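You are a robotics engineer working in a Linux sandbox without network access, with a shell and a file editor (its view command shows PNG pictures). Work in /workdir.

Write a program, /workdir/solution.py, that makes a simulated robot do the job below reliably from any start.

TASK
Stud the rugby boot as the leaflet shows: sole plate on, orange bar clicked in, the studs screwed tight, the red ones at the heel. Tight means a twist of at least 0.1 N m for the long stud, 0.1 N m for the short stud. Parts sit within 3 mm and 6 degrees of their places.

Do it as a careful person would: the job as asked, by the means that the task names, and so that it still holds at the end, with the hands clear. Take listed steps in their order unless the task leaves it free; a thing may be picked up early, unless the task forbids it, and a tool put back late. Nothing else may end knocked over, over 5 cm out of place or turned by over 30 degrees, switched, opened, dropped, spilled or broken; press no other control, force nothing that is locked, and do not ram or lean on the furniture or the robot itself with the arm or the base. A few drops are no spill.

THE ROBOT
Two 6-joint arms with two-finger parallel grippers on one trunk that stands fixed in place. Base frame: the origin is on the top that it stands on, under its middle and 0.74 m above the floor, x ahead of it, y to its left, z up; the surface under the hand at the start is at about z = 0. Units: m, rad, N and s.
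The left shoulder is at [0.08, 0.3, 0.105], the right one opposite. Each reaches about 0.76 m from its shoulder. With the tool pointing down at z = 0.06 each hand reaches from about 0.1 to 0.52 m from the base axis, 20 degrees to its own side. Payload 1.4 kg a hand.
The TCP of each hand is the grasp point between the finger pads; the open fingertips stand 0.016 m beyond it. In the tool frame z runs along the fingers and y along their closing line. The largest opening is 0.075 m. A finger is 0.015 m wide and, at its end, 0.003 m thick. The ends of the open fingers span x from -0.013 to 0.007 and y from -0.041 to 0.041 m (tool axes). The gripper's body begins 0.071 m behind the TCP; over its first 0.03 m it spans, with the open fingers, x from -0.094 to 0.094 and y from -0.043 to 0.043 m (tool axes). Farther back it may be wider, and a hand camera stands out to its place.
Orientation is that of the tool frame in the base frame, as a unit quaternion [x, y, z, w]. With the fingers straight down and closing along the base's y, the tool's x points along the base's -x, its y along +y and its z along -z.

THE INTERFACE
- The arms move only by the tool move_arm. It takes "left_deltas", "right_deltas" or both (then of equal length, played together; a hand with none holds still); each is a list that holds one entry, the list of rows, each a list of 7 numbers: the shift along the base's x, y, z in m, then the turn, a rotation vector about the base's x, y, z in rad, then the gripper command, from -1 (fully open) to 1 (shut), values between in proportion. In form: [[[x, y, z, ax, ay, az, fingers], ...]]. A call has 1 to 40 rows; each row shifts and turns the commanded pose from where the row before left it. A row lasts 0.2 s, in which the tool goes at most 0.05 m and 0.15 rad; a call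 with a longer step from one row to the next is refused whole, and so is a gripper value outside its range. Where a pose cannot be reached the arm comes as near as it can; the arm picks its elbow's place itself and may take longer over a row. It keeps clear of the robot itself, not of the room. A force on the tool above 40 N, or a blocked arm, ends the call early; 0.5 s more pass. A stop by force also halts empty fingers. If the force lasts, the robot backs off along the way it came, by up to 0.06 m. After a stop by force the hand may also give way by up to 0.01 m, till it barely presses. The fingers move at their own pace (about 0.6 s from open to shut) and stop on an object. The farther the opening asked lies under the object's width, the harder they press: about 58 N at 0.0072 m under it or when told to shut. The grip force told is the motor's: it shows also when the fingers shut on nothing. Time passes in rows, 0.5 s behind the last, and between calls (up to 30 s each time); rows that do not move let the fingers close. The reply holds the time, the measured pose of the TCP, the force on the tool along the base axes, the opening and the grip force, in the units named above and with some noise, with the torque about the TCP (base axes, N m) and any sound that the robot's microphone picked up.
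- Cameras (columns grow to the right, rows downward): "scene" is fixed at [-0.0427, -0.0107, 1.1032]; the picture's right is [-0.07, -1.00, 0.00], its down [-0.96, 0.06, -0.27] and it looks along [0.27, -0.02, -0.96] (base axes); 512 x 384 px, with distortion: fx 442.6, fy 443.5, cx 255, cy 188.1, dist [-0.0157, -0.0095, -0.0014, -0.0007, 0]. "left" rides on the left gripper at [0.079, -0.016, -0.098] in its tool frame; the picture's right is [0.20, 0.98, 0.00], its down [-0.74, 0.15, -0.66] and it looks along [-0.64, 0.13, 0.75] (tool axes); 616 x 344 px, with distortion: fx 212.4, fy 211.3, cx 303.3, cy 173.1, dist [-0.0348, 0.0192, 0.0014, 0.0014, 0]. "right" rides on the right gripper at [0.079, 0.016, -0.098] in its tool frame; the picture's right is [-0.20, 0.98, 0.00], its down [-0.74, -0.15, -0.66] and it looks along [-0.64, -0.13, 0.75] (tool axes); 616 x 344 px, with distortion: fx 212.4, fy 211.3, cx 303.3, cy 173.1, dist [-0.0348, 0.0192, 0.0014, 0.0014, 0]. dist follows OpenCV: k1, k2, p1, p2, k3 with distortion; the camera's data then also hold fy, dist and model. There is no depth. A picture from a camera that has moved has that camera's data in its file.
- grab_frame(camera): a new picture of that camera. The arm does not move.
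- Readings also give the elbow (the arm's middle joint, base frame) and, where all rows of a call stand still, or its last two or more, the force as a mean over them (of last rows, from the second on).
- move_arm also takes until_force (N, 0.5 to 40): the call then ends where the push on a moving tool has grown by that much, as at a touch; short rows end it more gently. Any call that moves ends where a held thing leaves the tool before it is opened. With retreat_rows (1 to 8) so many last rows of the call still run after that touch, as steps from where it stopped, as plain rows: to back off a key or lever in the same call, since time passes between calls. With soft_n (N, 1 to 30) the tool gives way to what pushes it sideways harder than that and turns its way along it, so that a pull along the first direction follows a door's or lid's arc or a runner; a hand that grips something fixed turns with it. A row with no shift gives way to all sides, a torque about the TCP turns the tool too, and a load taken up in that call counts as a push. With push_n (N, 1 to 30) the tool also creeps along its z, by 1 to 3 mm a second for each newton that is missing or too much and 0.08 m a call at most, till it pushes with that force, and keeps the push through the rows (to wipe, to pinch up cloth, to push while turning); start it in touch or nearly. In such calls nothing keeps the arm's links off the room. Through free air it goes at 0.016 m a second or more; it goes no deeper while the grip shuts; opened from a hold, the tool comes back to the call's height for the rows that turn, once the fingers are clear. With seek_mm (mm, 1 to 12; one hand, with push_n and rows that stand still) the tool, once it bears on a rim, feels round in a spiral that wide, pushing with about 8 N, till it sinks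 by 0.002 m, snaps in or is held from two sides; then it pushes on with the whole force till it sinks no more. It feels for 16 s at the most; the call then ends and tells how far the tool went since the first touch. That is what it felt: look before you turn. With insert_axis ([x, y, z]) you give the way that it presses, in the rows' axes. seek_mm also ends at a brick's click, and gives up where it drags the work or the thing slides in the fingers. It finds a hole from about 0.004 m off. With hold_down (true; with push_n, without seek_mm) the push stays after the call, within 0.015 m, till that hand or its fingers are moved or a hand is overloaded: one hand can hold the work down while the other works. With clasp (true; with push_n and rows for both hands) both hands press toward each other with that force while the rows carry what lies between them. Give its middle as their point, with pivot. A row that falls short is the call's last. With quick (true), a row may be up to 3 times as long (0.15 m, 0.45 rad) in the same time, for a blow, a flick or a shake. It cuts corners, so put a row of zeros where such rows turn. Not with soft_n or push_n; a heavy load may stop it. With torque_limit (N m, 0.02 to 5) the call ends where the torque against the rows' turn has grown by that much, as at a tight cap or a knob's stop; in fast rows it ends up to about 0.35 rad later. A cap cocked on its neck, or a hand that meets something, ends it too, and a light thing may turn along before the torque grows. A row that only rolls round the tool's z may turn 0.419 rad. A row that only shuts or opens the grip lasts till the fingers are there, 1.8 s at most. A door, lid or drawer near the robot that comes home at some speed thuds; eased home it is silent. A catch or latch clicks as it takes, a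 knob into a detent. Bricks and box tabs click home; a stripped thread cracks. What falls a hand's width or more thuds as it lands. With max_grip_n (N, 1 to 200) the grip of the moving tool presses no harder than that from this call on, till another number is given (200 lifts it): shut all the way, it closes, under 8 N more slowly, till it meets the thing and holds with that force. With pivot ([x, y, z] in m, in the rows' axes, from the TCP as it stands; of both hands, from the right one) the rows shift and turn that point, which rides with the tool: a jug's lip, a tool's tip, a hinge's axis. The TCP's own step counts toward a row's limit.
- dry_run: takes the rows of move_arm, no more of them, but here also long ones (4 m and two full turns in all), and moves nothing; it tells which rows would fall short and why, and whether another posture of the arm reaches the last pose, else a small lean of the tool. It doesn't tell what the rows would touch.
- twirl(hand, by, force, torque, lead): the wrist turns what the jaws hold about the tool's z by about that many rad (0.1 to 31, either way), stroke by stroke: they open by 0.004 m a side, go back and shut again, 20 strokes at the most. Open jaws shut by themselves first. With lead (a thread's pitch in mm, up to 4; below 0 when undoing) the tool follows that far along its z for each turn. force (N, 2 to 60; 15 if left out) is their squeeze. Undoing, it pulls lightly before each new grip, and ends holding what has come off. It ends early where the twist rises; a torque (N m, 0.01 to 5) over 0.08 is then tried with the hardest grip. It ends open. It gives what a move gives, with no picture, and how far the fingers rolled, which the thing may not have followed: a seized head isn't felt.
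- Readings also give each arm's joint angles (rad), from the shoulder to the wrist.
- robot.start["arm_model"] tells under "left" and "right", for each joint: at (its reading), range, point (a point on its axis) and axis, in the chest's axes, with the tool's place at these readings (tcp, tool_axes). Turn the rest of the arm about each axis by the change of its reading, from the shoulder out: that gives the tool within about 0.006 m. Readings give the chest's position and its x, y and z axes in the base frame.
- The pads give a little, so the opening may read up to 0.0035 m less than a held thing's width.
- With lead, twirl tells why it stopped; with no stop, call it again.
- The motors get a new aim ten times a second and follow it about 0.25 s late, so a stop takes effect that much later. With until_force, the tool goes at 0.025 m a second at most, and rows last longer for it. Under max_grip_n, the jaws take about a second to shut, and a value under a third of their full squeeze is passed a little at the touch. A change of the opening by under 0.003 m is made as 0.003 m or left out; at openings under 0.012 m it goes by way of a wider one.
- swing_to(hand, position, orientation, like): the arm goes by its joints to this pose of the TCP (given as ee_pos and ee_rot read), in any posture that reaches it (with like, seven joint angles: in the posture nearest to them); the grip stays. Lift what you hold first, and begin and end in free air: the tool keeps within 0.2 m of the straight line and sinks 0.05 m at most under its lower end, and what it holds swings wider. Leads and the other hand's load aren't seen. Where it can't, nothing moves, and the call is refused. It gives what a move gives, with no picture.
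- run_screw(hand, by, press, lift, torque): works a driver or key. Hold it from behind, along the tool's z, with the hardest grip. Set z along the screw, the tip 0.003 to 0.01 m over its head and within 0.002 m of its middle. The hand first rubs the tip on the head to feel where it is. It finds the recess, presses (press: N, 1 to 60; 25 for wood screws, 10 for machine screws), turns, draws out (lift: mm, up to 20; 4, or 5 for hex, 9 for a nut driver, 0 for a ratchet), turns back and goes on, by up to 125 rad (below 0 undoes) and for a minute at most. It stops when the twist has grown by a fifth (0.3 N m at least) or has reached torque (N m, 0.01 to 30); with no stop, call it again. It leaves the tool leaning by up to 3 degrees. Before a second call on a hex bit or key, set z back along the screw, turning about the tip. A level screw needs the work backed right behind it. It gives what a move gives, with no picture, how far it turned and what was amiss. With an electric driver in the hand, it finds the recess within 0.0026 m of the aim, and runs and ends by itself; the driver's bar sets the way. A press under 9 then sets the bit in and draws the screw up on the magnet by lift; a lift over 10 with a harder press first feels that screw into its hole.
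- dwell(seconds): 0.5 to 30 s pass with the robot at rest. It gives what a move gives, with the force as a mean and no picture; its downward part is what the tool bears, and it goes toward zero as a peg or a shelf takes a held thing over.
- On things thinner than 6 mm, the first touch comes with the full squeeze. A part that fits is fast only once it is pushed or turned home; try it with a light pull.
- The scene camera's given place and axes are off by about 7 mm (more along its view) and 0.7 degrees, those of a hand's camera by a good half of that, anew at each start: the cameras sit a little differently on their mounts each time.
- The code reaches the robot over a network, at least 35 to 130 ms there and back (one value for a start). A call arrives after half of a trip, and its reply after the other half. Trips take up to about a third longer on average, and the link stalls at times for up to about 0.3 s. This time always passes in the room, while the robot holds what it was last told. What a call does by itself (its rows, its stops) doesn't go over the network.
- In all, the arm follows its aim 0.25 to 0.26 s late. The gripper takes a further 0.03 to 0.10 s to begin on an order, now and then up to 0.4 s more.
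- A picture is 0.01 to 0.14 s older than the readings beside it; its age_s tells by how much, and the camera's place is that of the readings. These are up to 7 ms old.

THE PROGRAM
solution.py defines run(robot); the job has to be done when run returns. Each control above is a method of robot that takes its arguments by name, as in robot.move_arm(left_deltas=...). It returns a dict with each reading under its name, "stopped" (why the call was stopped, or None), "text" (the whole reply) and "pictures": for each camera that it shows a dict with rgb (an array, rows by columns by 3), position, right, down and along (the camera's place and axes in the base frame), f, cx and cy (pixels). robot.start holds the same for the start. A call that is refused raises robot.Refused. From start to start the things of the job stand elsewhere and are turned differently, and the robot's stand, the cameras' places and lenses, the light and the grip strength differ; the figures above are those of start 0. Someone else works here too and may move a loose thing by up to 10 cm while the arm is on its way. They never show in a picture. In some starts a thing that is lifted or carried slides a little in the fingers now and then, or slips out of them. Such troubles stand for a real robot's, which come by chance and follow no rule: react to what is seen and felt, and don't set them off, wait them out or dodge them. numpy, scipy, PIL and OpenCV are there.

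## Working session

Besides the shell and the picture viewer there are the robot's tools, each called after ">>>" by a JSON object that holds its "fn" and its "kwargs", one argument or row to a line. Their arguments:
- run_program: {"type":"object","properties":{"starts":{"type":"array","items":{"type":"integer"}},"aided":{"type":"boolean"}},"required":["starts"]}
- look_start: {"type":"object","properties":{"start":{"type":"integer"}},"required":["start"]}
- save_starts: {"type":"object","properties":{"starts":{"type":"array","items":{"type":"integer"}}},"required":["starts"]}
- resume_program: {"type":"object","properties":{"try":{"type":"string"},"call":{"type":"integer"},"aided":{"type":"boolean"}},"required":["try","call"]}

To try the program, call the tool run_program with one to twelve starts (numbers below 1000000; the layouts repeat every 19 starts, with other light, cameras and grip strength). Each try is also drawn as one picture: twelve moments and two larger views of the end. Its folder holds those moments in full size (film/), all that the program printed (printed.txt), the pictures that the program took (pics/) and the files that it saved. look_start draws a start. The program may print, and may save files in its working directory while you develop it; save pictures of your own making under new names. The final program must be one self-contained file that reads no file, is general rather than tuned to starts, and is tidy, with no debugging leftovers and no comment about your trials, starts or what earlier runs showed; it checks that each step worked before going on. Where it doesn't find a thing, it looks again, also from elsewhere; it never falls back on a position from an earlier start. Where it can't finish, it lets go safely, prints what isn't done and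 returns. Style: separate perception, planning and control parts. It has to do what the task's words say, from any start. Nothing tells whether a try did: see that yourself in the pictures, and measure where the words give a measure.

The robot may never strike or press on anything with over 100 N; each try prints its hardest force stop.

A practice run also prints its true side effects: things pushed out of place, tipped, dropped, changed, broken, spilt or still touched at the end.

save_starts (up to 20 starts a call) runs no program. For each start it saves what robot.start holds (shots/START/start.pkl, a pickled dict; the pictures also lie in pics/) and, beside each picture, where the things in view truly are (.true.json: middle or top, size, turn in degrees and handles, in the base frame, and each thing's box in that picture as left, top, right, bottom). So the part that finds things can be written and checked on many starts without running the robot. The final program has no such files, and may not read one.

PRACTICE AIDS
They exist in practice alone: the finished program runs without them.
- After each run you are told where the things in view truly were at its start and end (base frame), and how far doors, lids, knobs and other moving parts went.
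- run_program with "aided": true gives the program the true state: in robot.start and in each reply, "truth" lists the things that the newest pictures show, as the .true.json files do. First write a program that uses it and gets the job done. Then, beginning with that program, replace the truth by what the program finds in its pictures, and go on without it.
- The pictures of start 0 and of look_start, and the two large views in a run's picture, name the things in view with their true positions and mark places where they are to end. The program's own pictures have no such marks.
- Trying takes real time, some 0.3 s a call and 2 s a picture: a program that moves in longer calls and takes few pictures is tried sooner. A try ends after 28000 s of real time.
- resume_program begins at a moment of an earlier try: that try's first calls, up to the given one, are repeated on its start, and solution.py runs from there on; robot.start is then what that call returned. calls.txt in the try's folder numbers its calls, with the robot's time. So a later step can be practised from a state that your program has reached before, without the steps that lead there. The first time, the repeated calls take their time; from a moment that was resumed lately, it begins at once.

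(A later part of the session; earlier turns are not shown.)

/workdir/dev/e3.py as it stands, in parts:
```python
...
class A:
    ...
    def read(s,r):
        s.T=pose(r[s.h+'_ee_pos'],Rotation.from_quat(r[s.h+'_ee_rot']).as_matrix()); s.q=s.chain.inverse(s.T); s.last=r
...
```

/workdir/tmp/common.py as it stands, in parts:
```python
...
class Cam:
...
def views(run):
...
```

View /workdir/tmp/a.png

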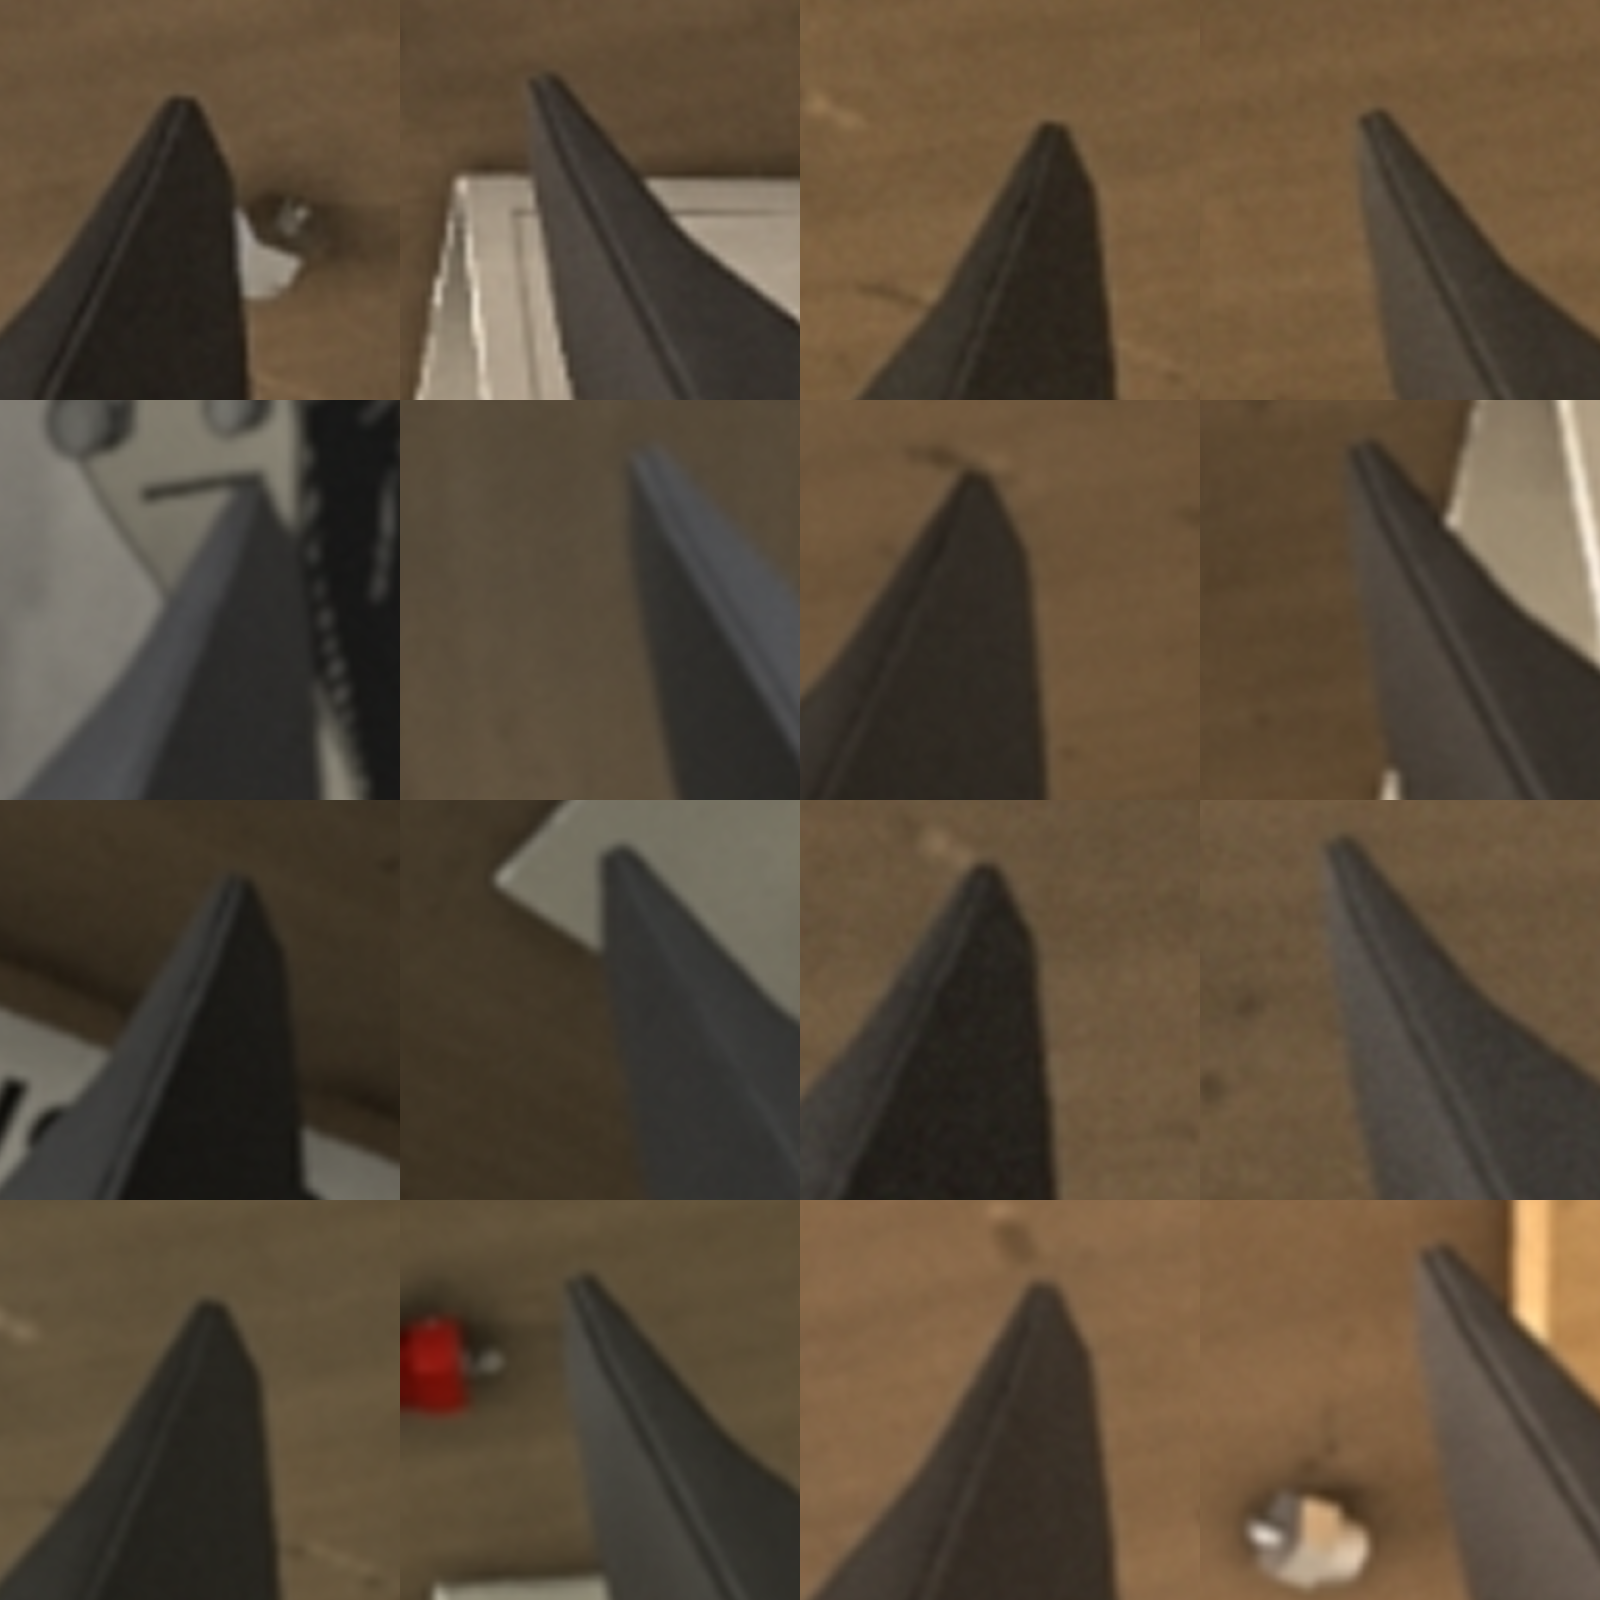

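```bash
cd /workdir; python3 - <<'E'
exec(open('/workdir/tmp/common.py').read())
L,V=views('005_start0')
def stat(c):
    f=cv2.GaussianBlur(c.rgb.astype(np.float32),(0,0),2)+1
    a=np.log(f[...,0]/f[...,2]);b=np.log(f[...,0]/f[...,1])
    H=cv2.GaussianBlur(np.histogram2d(a.ravel(),b.ravel(),[np.arange(0.3,1.2,0.02),np.arange(-0.1,0.6,0.01)])[0],(0,0),1)
    i,j=np.unravel_index(H.argmax(),H.shape);a0=0.31+0.02*i;b0=-0.095+0.01*j
    m=(abs(a-a0)<0.08)&(abs(b-b0)<0.04)
    g=c.rgb[:,:,1].astype(np.float32); n=np.median(abs(g-cv2.blur(g,(3,3)))[m])*1.5
    return '(%.2f %.2f R%3d [%d-%d] %.0f%% n%.1f)'%(a0,b0,np.median(f[...,0][m]),*np.percentile(f[...,0][m],[10,90]),m.mean()*100,n)
print(*[stat(c) for c in V[::5]])
for s in range(19):
    st=pickle.load(open(f'/workdir/shots/{s}/start.pkl','rb'))
    print(s,*[stat(Cam(st['pictures'][h])) for h in ('left','right','scene')])
E
```

```text
(0.51 0.19 R106 [95-119] 38% n0.8) (0.53 0.19 R 99 [91-116] 32% n0.8) (0.53 0.19 R 93 [77-114] 24% n1.0) (0.51 0.19 R103 [88-114] 28% n1.0) (0.53 0.19 R 95 [87-107] 36% n0.8) (0.53 0.19 R 98 [80-110] 56% n0.8) (0.53 0.19 R 98 [81-104] 39% n0.8) (0.53 0.19 R 96 [84-102] 37% n0.8) (0.53 0.19 R 90 [75-98] 47% n0.8) (0.57 0.23 R 78 [69-88] 38% n1.0) (0.57 0.23 R 92 [72-102] 31% n1.2) (0.57 0.23 R 86 [77-93] 32% n1.0) (0.57 0.23 R 92 [74-102] 29% n1.0) (0.57 0.23 R 90 [75-102] 29% n1.0) (0.57 0.23 R 94 [81-101] 48% n1.0) (0.57 0.23 R 90 [77-97] 46% n1.0) (0.57 0.23 R 96 [80-101] 38% n1.0) (0.57 0.23 R 95 [82-101] 58% n1.0)
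0 (0.53 0.19 R117 [99-129] 49% n0.8) (0.55 0.23 R107 [80-116] 50% n1.0) (0.53 0.20 R112 [93-124] 48% n1.5)
1 (0.63 0.24 R111 [91-120] 44% n0.8) (0.65 0.26 R117 [87-128] 48% n1.3) (0.65 0.25 R 80 [73-85] 25% n0.8)
2 (0.49 0.21 R115 [101-125] 40% n0.7) (0.41 0.15 R 90 [80-99] 22% n0.7) (0.35 0.05 R132 [98-137] 1% n1.7)
3 (0.67 0.24 R103 [89-113] 42% n0.7) (0.55 0.19 R109 [89-116] 51% n1.0) (0.65 0.23 R 83 [75-89] 20% n2.2)
4 (0.61 0.21 R129 [108-139] 44% n1.5) (0.57 0.20 R124 [94-140] 45% n0.8) (0.65 0.23 R107 [95-113] 25% n1.3)
5 (0.61 0.20 R 88 [74-98] 45% n1.5) (0.61 0.25 R107 [87-117] 47% n0.8) (0.61 0.23 R 95 [82-105] 51% n1.2)
6 (0.61 0.26 R 99 [83-106] 47% n0.8) (0.61 0.26 R123 [97-133] 50% n1.7) (0.55 0.21 R 97 [86-108] 45% n1.3)
7 (0.49 0.19 R 85 [72-94] 31% n1.7) (0.51 0.18 R 66 [53-70] 36% n0.7) (0.37 0.11 R 65 [57-71] 24% n1.2)
8 (0.59 0.24 R106 [89-123] 46% n1.0) (0.53 0.19 R112 [81-124] 34% n1.5) (0.55 0.20 R107 [92-116] 49% n1.0)
9 (0.57 0.20 R 89 [74-99] 43% n1.7) (0.53 0.20 R105 [82-114] 56% n1.3) (0.35 0.12 R 67 [57-76] 23% n2.2)
10 (0.67 0.27 R 90 [79-99] 44% n1.5) (0.63 0.25 R111 [90-123] 37% n1.3) (0.71 0.28 R 74 [68-80] 22% n1.2)
11 (0.49 0.18 R119 [103-127] 40% n0.8) (0.49 0.18 R103 [86-113] 53% n1.3) (0.57 0.23 R 77 [69-82] 21% n1.2)
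12 (0.57 0.19 R100 [82-110] 49% n1.2) (0.51 0.17 R 93 [78-103] 47% n0.7) (0.59 0.23 R 69 [61-74] 24% n0.8)
13 (0.39 0.12 R121 [97-135] 49% n1.0) (0.57 0.23 R109 [82-121] 45% n1.0) (0.47 0.17 R 84 [67-92] 28% n1.3)
14 (0.53 0.18 R114 [95-121] 48% n0.8) (0.51 0.19 R114 [85-129] 35% n0.8) (0.59 0.24 R106 [94-112] 22% n1.3)
15 (0.51 0.19 R122 [101-135] 42% n1.0) (0.51 0.19 R107 [84-113] 66% n1.0) (0.49 0.19 R 92 [80-99] 26% n1.5)
16 (0.65 0.26 R113 [98-122] 46% n0.7) (0.63 0.27 R136 [112-144] 54% n1.0) (0.65 0.26 R130 [108-142] 47% n1.3)
17 (0.51 0.18 R 97 [85-104] 46% n0.7) (0.51 0.19 R121 [99-131] 50% n1.0) (0.49 0.17 R 83 [75-88] 25% n0.8)
18 (0.53 0.19 R111 [93-122] 44% n0.8) (0.53 0.20 R110 [83-125] 48% n0.8) (0.51 0.21 R 82 [73-88] 24% n1.2)
```

```bash
cd /workdir; ls; cat dev/p0_geom.py
```

```text
dev
pics
runs
shots
solution.py
start0
tmp
import cv2
import numpy as np
from scipy.optimize import least_squares
from scipy.spatial.transform import Rotation

# ======================================================================================
# Geometry
# ======================================================================================

X, Y, Z = np.eye(3)
HANDS = ("left", "right")


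def rot(vector):
    return Rotation.from_rotvec(vector).as_matrix()


def rotvec(matrix):
    return Rotation.from_matrix(matrix).as_rotvec()


def pose(position=(0, 0, 0), rotation=np.eye(3)):
    T = np.eye(4)
    T[:3, :3], T[:3, 3] = rotation, position
    return T


def twist(vector):
    """The pose made of a shift (first three numbers) and a rotation vector (last three)."""
    return pose(vector[:3], rot(vector[3:6]))


def flat_pose(x, y, yaw, z=0.0):
    return pose((x, y, z), rot(yaw * Z))


def inv(T):
    return pose(-T[:3, :3].T @ T[:3, 3], T[:3, :3].T)


def apply(T, points):
    return np.asarray(points, float) @ T[:3, :3].T + T[:3, 3]


def shifted(T, shift):
    return pose(T[:3, 3] + shift, T[:3, :3])


def turned(T, vector, centre):
    R = rot(vector)
    return pose(centre + R @ (T[:3, 3] - centre), R @ T[:3, :3])


def heading(vector):
    return float(np.arctan2(vector[1], vector[0]))


def direction(angle):
    return np.array([np.cos(angle), np.sin(angle), 0.0])


def wrap(angle, period=2 * np.pi):
    return (angle + period / 2) % period - period / 2


def norm(vector):
    return np.linalg.norm(vector, axis=-1)


def tool_axes(yaw, lean=0.0):
    """Tool pointing down with its camera facing `yaw`; a positive lean lowers the camera."""
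    return rot(yaw * Z) @ rot(-lean * Y) @ np.diag([-1.0, 1.0, -1.0])


def spin(axis, angles):
    """Rotation matrices about one base axis (0, 1 or 2) for an array of angles."""
    i, j = (axis + 1) % 3, (axis + 2) % 3
    R = np.zeros(np.shape(angles) + (3, 3))
    R[..., axis, axis] = 1
    R[..., i, i] = R[..., j, j] = np.cos(angles)
    R[..., j, i] = np.sin(angles)
    R[..., i, j] = -np.sin(angles)
    return R


class Chain:
    """One arm as its motors see it. Joint vectors are yaw, three pitches, wrist swing, roll."""

    JOINTS = [0, 1, 3, 4, 5, 6]
    TOOL_DOWN = np.diag([-1.0, 1.0, -1.0])

    def __init__(self, model, chest):
        at = np.array(model["at"])[self.JOINTS]
        point = np.array(model["point"])[self.JOINTS] + chest
        axis = np.array(model["axis"])[self.JOINTS]
        side = np.sign(axis[0, 2])
        self.sign = np.array([side, 1, 1, 1, -side, -side])
        self.zero = np.array([0, 0, 0, 0, np.pi / 2, 0])
        ends = (np.array(model["range"])[self.JOINTS].T - self.zero) * self.sign
        self.low, self.high = ends.min(0), ends.max(0)
        self.base = np.array([point[0, 0], point[0, 1], point[1, 2]])
        wrist = point[4] + axis[4] * np.dot(point[5] - point[4], axis[4])
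        self.shoulder = norm(point[1, :2] - point[0, :2])
        self.upper, self.fore, self.neck = norm(np.diff([*point[1:4], wrist], axis=0))
        self.crank = np.arccos((point[3, 2] - point[2, 2]) / self.fore) - at[1] - at[2]
        self.tcp = np.array(model["tool_axes"]) @ (np.array(model["tcp"]) + chest - wrist) * [1, 0, 1]

    def frames(self, q):
        """Joint points (shoulder, elbow, neck, wrist), the neck's axes and the tool's pose."""
        q = np.asarray(q, float)
        yaw = spin(2, q[..., 0])
        out, pitch = yaw[..., 0], np.cumsum(q[..., 1:4], axis=-1) + [0, self.crank, 0]
        points = [self.base + self.shoulder * out]
        for k, length in enumerate((self.upper, self.fore, self.neck)):
            angle = pitch[..., k, None]
            points.append(points[-1] + length * (np.sin(angle) * out + np.cos(angle) * Z))
        neck = yaw @ spin(1, pitch[..., 2] - np.pi)
        T = np.zeros(q.shape[:-1] + (4, 4))
        T[..., :3, :3] = neck @ spin(0, q[..., 4]) @ spin(2, q[..., 5]) @ self.TOOL_DOWN
        T[..., :3, 3] = points[-1] + T[..., :3, :3] @ self.tcp
        T[..., 3, 3] = 1
        return np.stack(points, axis=-2), neck, T

    def forward(self, q):
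        return self.frames(q)[2]

    def inverse(self, T):
        """Elbow-up joints for tool poses; NaN where the arm is too short."""
        T = np.asarray(T, float)
        wrist = T[..., :3, 3] - T[..., :3, :3] @ self.tcp - self.base
        yaw = np.arctan2(wrist[..., 1], wrist[..., 0])
        R = spin(2, -yaw) @ T[..., :3, :3] @ self.TOOL_DOWN
        swing = -np.arcsin(np.clip(R[..., 1, 2], -1, 1))
        pitch = np.arctan2(R[..., 0, 2], R[..., 2, 2]) + np.pi
        roll = np.arctan2(R[..., 1, 0], R[..., 1, 1])
        r = np.hypot(wrist[..., 0], wrist[..., 1]) - self.shoulder - self.neck * np.sin(pitch)
        h = wrist[..., 2] - self.neck * np.cos(pitch)
        with np.errstate(invalid="ignore"):
            bend = np.arccos((r * r + h * h - self.upper ** 2 - self.fore ** 2) / (2 * self.upper * self.fore))
        lift = np.arctan2(r, h) - np.arctan2(self.fore * np.sin(bend), self.upper + self.fore * np.cos(bend))
        elbow = bend - self.crank
        return np.stack([yaw, lift, elbow, pitch - lift - elbow, swing, roll], axis=-1)

    def slack(self, q):
        """How far (rad) joint vectors stay from the joints' ends and from the stretched elbow."""
        q = np.asarray(q, float)
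        room = np.minimum(np.minimum(q - self.low, self.high - q).min(-1), q[..., 2] + self.crank - 0.15)
        return np.nan_to_num(room, nan=-1.0)

    def axes(self, q):
        """Each joint's axis and a point on it, with the tool's pose."""
        points, neck, T = self.frames(q)
        across = neck[..., 1]
        axis = np.stack([np.broadcast_to(Z, across.shape), across, across, across, neck[..., 0], -T[..., :3, 2]], -2)
        foot = np.broadcast_to(self.base, across.shape)[..., None, :]
        return axis, np.concatenate([foot, points, points[..., 3:, :]], axis=-2), T

    def jacobian(self, q):
        axis, point, T = self.axes(q)
        return np.vstack([np.cross(axis, T[:3, 3] - point).T, axis.T])
```

```bash
cd /workdir; cat dev/p1_plan.py; cat dev/e3.py; cat dev/e3run.py; cat tmp/common.py
```

```text
# ======================================================================================
# Planning: room model and paths
# ======================================================================================

FULL_OPENING = 0.075
FINGER_TIP = 0.016                    # fingertips lie this far beyond the TCP
# Balls (x, y, z, radius) in the tool frame; a finger's y counts from its pad.
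FINGER_BALLS = np.array([
    (0.001, 0.002, 0.013, 0.003), (-0.004, 0.002, 0.013, 0.003), (0.002, 0.002, 0.003, 0.004),
    (-0.012, 0.002, 0.005, 0.004), (-0.021, 0.003, -0.004, 0.005), (0.001, 0.004, -0.010, 0.006),
    (-0.031, 0.004, -0.016, 0.006), (-0.001, 0.007, -0.025, 0.008), (-0.044, 0.006, -0.029, 0.008),
    (-0.003, 0.010, -0.045, 0.012), (-0.064, 0.009, -0.046, 0.010), (-0.092, 0.011, -0.062, 0.012),
    (-0.020, 0.008, -0.032, 0.011), (-0.035, 0.011, -0.052, 0.014)])
BODY_BALLS = np.array(
    [(x, y, -0.073, 0.016) for x in (-0.088, -0.06, -0.03, -0.004) for y in (-0.034, 0, 0.034)]
    + [(-0.044, 0, z, 0.035) for z in (-0.105, -0.14, -0.175)] + [(-0.09, 0, -0.098, 0.02)])


class Box:
    def __init__(self, T, low, high):
        low, high = np.array(low, float), np.array(high, float)
        self.T, self.half = T @ pose((low + high) / 2), (high - low) / 2

    def distance(self, points):
        d = np.abs((points - self.T[:3, 3]) @ self.T[:3, :3]) - self.half
        return norm(np.maximum(d, 0)) + np.minimum(d.max(-1), 0)


class Balls:
    def __init__(self, centres, radii):
        self.centres, self.radii = np.reshape(centres, (-1, 3)), np.asarray(radii, float)

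    def distance(self, points):
        flat = points.reshape(-1, 3)
        square = (flat ** 2).sum(1)[:, None] - 2 * flat @ self.centres.T + (self.centres ** 2).sum(1)
        return (np.sqrt(np.maximum(square, 0)) - self.radii).min(1).reshape(points.shape[:-1])


class Shape:
    """The arm as a set of balls, with its fingers at some opening and with what it carries."""

    def __init__(self, chain, lens, opening, load=()):
        self.chain = chain
        finger = FINGER_BALLS + (0, opening / 2, 0, 0)
        camera = [(lens[0] + 0.008, 1.1 * lens[1], lens[2] - 0.012, 0.018),
                  (0.05, 0.7 * lens[1], -0.117, 0.012), (0.02, 0.4 * lens[1], -0.12, 0.012)]
        self.tool = np.vstack([finger, finger * (1, -1, 1, 1), camera, BODY_BALLS, np.reshape(load, (-1, 4))])
        self.radii = np.r_[self.tool[:, 3], [0.04] * 3, [0.04] * 6, [0.045] * 5]
        self.hand = len(self.tool) + 3

    def balls(self, q):
        points, neck, T = self.chain.frames(q)
        shoulder, elbow, knuckle, wrist = (points[:, k, None] for k in range(4))
        tool = self.tool[:, :3] @ T[:, :3, :3].transpose(0, 2, 1) + T[:, None, :3, 3]
        motor = wrist + np.array([0.035, 0.07])[:, None] * neck[:, None, :, 0]
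        up = np.cross(knuckle - elbow, neck[:, None, :, 1]) / self.chain.fore
        share = np.linspace(0, 1, 6)[:, None]
        fore = elbow + share * (knuckle - elbow) + 0.055 * np.minimum(4 * share, 1 - share) * up
        upper = shoulder + share[1:] * (elbow - shoulder)
        return np.concatenate([tool, motor, knuckle, fore, upper], axis=1)

    def clearance(self, q, obstacles, table=True, skip=0):
        """Least gap for each joint vector; the first `skip` balls of each finger are left out."""
        q = np.atleast_2d(q)
        balls = self.balls(q)
        gap = balls[..., 2].copy() if table else np.ones(balls.shape[:2])
        for obstacle in obstacles:
            gap = np.minimum(gap, obstacle.distance(balls))
        gap -= self.radii
        gap[:, :skip] = gap[:, len(FINGER_BALLS):len(FINGER_BALLS) + skip] = 1.0
        hand, foot = balls[:, :self.hand], self.chain.base * (1, 1, 0)
        elbow = self.chain.frames(q)[0][:, 1, None]
        for a, b in ((foot, self.chain.base), (self.chain.base, elbow)):
            share = np.clip(((hand - a) * (b - a)).sum(-1) / ((b - a) ** 2).sum(-1), 0, 1)
            own = norm(hand - a - share[..., None] * (b - a)) - 0.055 - self.radii[:self.hand]
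            gap[:, :self.hand] = np.minimum(gap[:, :self.hand], own)
        return gap.min(1)


JOINT_WEIGHT = np.array([0.4, 0.4, 0.35, 0.25, 0.17, 0.1])      # tool travel (m) for one rad


def joint_line(a, b, step=0.012):
    count = max(1, int(np.ceil(norm((b - a) * JOINT_WEIGHT) / step)))
    return a + (b - a) * np.arange(1, count + 1)[:, None] / count


def find_path(shape, start, goal, obstacles, margin=0.02):
    """Corner points of a free joint path (RRT-Connect, then shortened), or None."""
    chain, rng = shape.chain, np.random.default_rng(0)
    ends = np.array([start, goal])
    room = shape.clearance(ends, obstacles) - 0.002

    def free(a, b):
        line = joint_line(a, b)
        needed = (room + 0.25 * norm((line[:, None] - ends) * JOINT_WEIGHT)).min(1)
        ok = shape.clearance(line, obstacles) >= np.minimum(needed, margin)
        return len(line) if ok.all() else int(np.argmin(ok)), line

    def joined(a, b):
        count, line = free(a, b)
        return count == len(line)

    def grow(tree, target):
        near = int(np.argmin(norm((np.array([q for q, _ in tree]) - target) * JOINT_WEIGHT)))
        count, line = free(tree[near][0], target)
        if count:
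            tree.append((line[count - 1] if count == len(line) else line[(count - 1) * 2 // 3], near))
        return count > 0, count == len(line)

    def branch(tree):
        nodes, k = [], len(tree) - 1
        while k is not None:
            nodes.append(tree[k][0])
            k = tree[k][1]
        return nodes

    if joined(start, goal):
        return [goal]
    trees = [[(start, None)], [(goal, None)]]
    for attempt in range(1200):
        spread = np.array([0.2, 0.4, 0.4, 0.4, 0.3, 0.3]) * min(0.5 + attempt / 100, 2)
        sample = start + rng.random() * (goal - start) + rng.normal(size=6) * spread - [0, 0.15, 0.15, 0, 0, 0]
        sample = np.clip(sample, np.maximum(chain.low + 0.04, [-9, -0.9, 0.45, -9, -1.2, -9]),
                         np.minimum(chain.high - 0.04, [9, 9, 9, 9, 1.2, 9]))
        first, second = trees[attempt % 2], trees[1 - attempt % 2]
        if grow(first, sample)[0] and grow(second, first[-1][0])[1]:
            path = branch(trees[0])[::-1] + branch(trees[1])[1:]
            break
    else:
        return None
    for _ in range(40):
        if len(path) < 3:
            break
        i, j = np.sort(rng.choice(len(path) - 1, 2, replace=False))
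        a, b = (path[k] + rng.random() * (path[k + 1] - path[k]) for k in (i, j))
        if joined(a, b):
            path = path[:i + 1] + [a, b] + path[j + 1:]
    corners, k = [], 0
    while k < len(path) - 1:
        k = next((j for j in range(len(path) - 1, k + 1, -1) if joined(path[k], path[j])), k + 1)
        corners.append(path[k])
    return corners

import pickle,time
np.set_printoptions(precision=4, suppress=True, linewidth=160)
LOG=[]
class A:
    def __init__(s,robot,h):
        s.r=robot;s.h=h;st=robot.start
        s.chain=Chain(st['arm_model'][h],np.array(st['chest position']))
        s.read(st); s.cmd=s.T.copy(); s.g=-1.
        p=st['pictures'][h]; s.mount=inv(s.T)@pose(p['position'],np.array([p['right'],p['down'],p['along']]).T)
    def read(s,r):
        s.T=pose(r[s.h+'_ee_pos'],Rotation.from_quat(r[s.h+'_ee_rot']).as_matrix()); s.q=s.chain.inverse(s.T); s.last=r
    def shape(s,load=()): return Shape(s.chain,s.mount[:3,3],(1-s.g)/2*0.075,load)
    def call(s,name,tag='',**k):
        r=getattr(s.r,name)(**k); LOG.append((name,tag,k,r))
        if 'clock' in r: s.read(r)
        return r
    def poses(s,Ts,hold=0,tag='',**k):
        rows=[]
        for T in Ts:
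            d=T[:3,3]-s.cmd[:3,3]; w=rotvec(T[:3,:3]@s.cmd[:3,:3].T); n=int(max(1,np.ceil(norm(d)/0.045),np.ceil(norm(w)/0.14)))
            rows+=[[float(v) for v in np.r_[d/n,w/n,s.g]]]*n; s.cmd=T.copy()
        rows+=[[0.]*6+[float(s.g)]]*hold
        for i in range(0,len(rows),40):
            r=s.call('move_arm',tag,**{s.h+'_deltas':[rows[i:i+40]]},**k)
            if r['stopped']: print('stopped',tag,r['stopped']);break
        return r
    def travel(s,q,obs,hold=1,load=()):
        q0=s.chain.inverse(s.cmd)
        path=find_path(s.shape(load),q0,q,obs)
        if path is None: print('no path'); return False
        Ts=[]
        for c in path:
            Ts+=list(s.chain.forward(joint_line(q0,c,0.025))); q0=c
        s.poses(Ts,hold,'travel'); return True
    def shot(s,tag=''): return s.call('grab_frame',tag,camera=s.h)
def things(r,name): return [t for t in r['truth'] if t['name']==name]
def room(st,boot):
    obs=[Box(boot,(-0.16,-0.06,0.04),(0.16,0.06,0.15)),Box(boot,(-0.15,-0.09,0),(0.15,0.06,0.08)),Box(pose(),(-0.1,-0.06,0),(0.07,0.06,1))]
    for t in st['truth']:
        T=flat_pose(*t['centre'][:2],np.radians(t['yaw'])); sx,sy,sz=t['size']
        if t['name']=='leaflet':
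            obs.append(Box(T@pose((0,-0.0965,0),rot(-0.47*X)),(-0.21,0,0),(0.21,0.1,0.3)))
        else: obs.append(Box(T,(-sx/2,-sy/2,0),(sx/2,sy/2,t['foot_top_z'][1])))
    return obs
def run(robot):
    st=robot.start; LOG.append(('start','',{},st)); t0=time.time()
    arms={h:A(robot,h) for h in HANDS}
    obs=room(st,flat_pose(0.372,0.005,-np.pi/2))
    rng=np.random.default_rng(1)
    try:
        park={h:arms[h].chain.inverse(pose((0.25,s*0.48,0.15),tool_axes(s*0.7,0.2))) for h,s in(('left',1),('right',-1))}
        for h in HANDS:
            arms[h].g=1.; arms[h].travel(park[h],obs)
        for h,o in (HANDS,HANDS[::-1]):
            a=arms[h]; sh=a.shape(); so=arms[o].shape()
            ob=obs+[Balls(so.balls(arms[o].q[None])[0],so.radii)]
            tg=[(np.array([0.372,0.005,0.145]),0.14,0.3,22)]
            tg.append((np.array(things(st,'sole plate' if h=='left' else 'stud holder')[0]['centre']),0.13,0.3,22))
            for P,d0,d1,n in tg:
                q=rng.uniform([-1.5,-0.6,0.45,-0.3,-1.0,-2],[1.5,1.2,2.6,1.5,1.0,2],(150000,6))
                C=a.chain.forward(q)@a.mount
                v=np.einsum('nij,ni->nj',C[:,:3,:3],P-C[:,:3,3]); d=norm(v)
                ok=(v[:,2]>0)&(abs(v[:,0]/v[:,2])<0.6)&(abs(v[:,1]/v[:,2]+0.35)<0.2)&(d>d0)&(d<d1)&((C[:,2,3]-P[2])/d>0.65)
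                q=q[ok]; q=q[sh.clearance(q,ob)>0.03][:n]; print(h,len(q))
                q=list(q)
                while q:
                    k=int(np.argmin([norm((x-a.q)*JOINT_WEIGHT) for x in q])); x=q.pop(k)
                    if a.travel(x,ob):
                        a.shot('boot' if P[2]>0.1 else 'other')
                        if abs(a.q-x).max()>0.04: print('dev',a.q-x,a.last['text'][-200:])
            a.travel(park[h],ob)
    finally:
        pickle.dump(LOG,open('log.pkl','wb')); print('real',time.time()-t0)
import pickle,sys,glob,os
exec(open('/workdir/dev/p0_geom.py').read())
np.set_printoptions(precision=4, suppress=True, linewidth=170)
class Cam:
    def __init__(s,p):
        s.rgb=p['rgb']; s.K=np.array([[p['f'],0,p['cx']],[0,p['fy'],p['cy']],[0,0,1]]); s.dist=np.array(p['dist'],float)
        R=np.array([p['right'],p['down'],p['along']]).T; u,_,v=np.linalg.svd(R); s.T=pose(p['position'],u@v)
    def projc(s,Xc):
        z=np.maximum(Xc[...,2],1e-3);x=Xc[...,0]/z;y=Xc[...,1]/z;r2=np.minimum(x*x+y*y,4);k1,k2,p1,p2,k3=s.dist
        f=1+k1*r2+k2*r2*r2
        return np.stack([s.K[0,0]*(x*f+2*p1*x*y+p2*(r2+2*x*x))+s.K[0,2],s.K[1,1]*(y*f+p1*(r2+2*y*y)+2*p2*x*y)+s.K[1,2]],-1)
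    def ortho(s,M,xs,ys,img=None,z=0):
        """M object->camera"""
        u,v=np.meshgrid(xs,ys);P=np.stack([u,v,0*u+z],-1)
        uv=s.projc(apply(M,P)).astype(np.float32)
        return cv2.remap(s.rgb if img is None else img,uv[...,0],uv[...,1],cv2.INTER_CUBIC)
def views(run):
    L=pickle.load(open(f'/workdir/runs/{run}/log.pkl','rb')); out=[]
    for n,tag,k,r in L:
        if 'clock' in r: last=r
        if n=='grab_frame':
            h=k['camera'];c=Cam(r['pictures'][h]);c.h=h;c.tag=tag;c.last=last
            if h!='scene': c.tool=pose(last[h+'_ee_pos'],Rotation.from_quat(last[h+'_ee_rot']).as_matrix())
            out.append(c)
    return L,out
def save(f,I): cv2.imwrite(f,np.ascontiguousarray(np.clip(I,0,255).astype(np.uint8)[...,::-1]) if I.ndim==3 else I)
def grid(ims,cols):
    h=max(i.shape[0] for i in ims);w=max(i.shape[1] for i in ims);M=np.zeros((h*((len(ims)+cols-1)//cols),w*cols,3),np.uint8)
    for k,i in enumerate(ims): M[k//cols*h:k//cols*h+i.shape[0],k%cols*w:k%cols*w+i.shape[1]]=i
    return M
```

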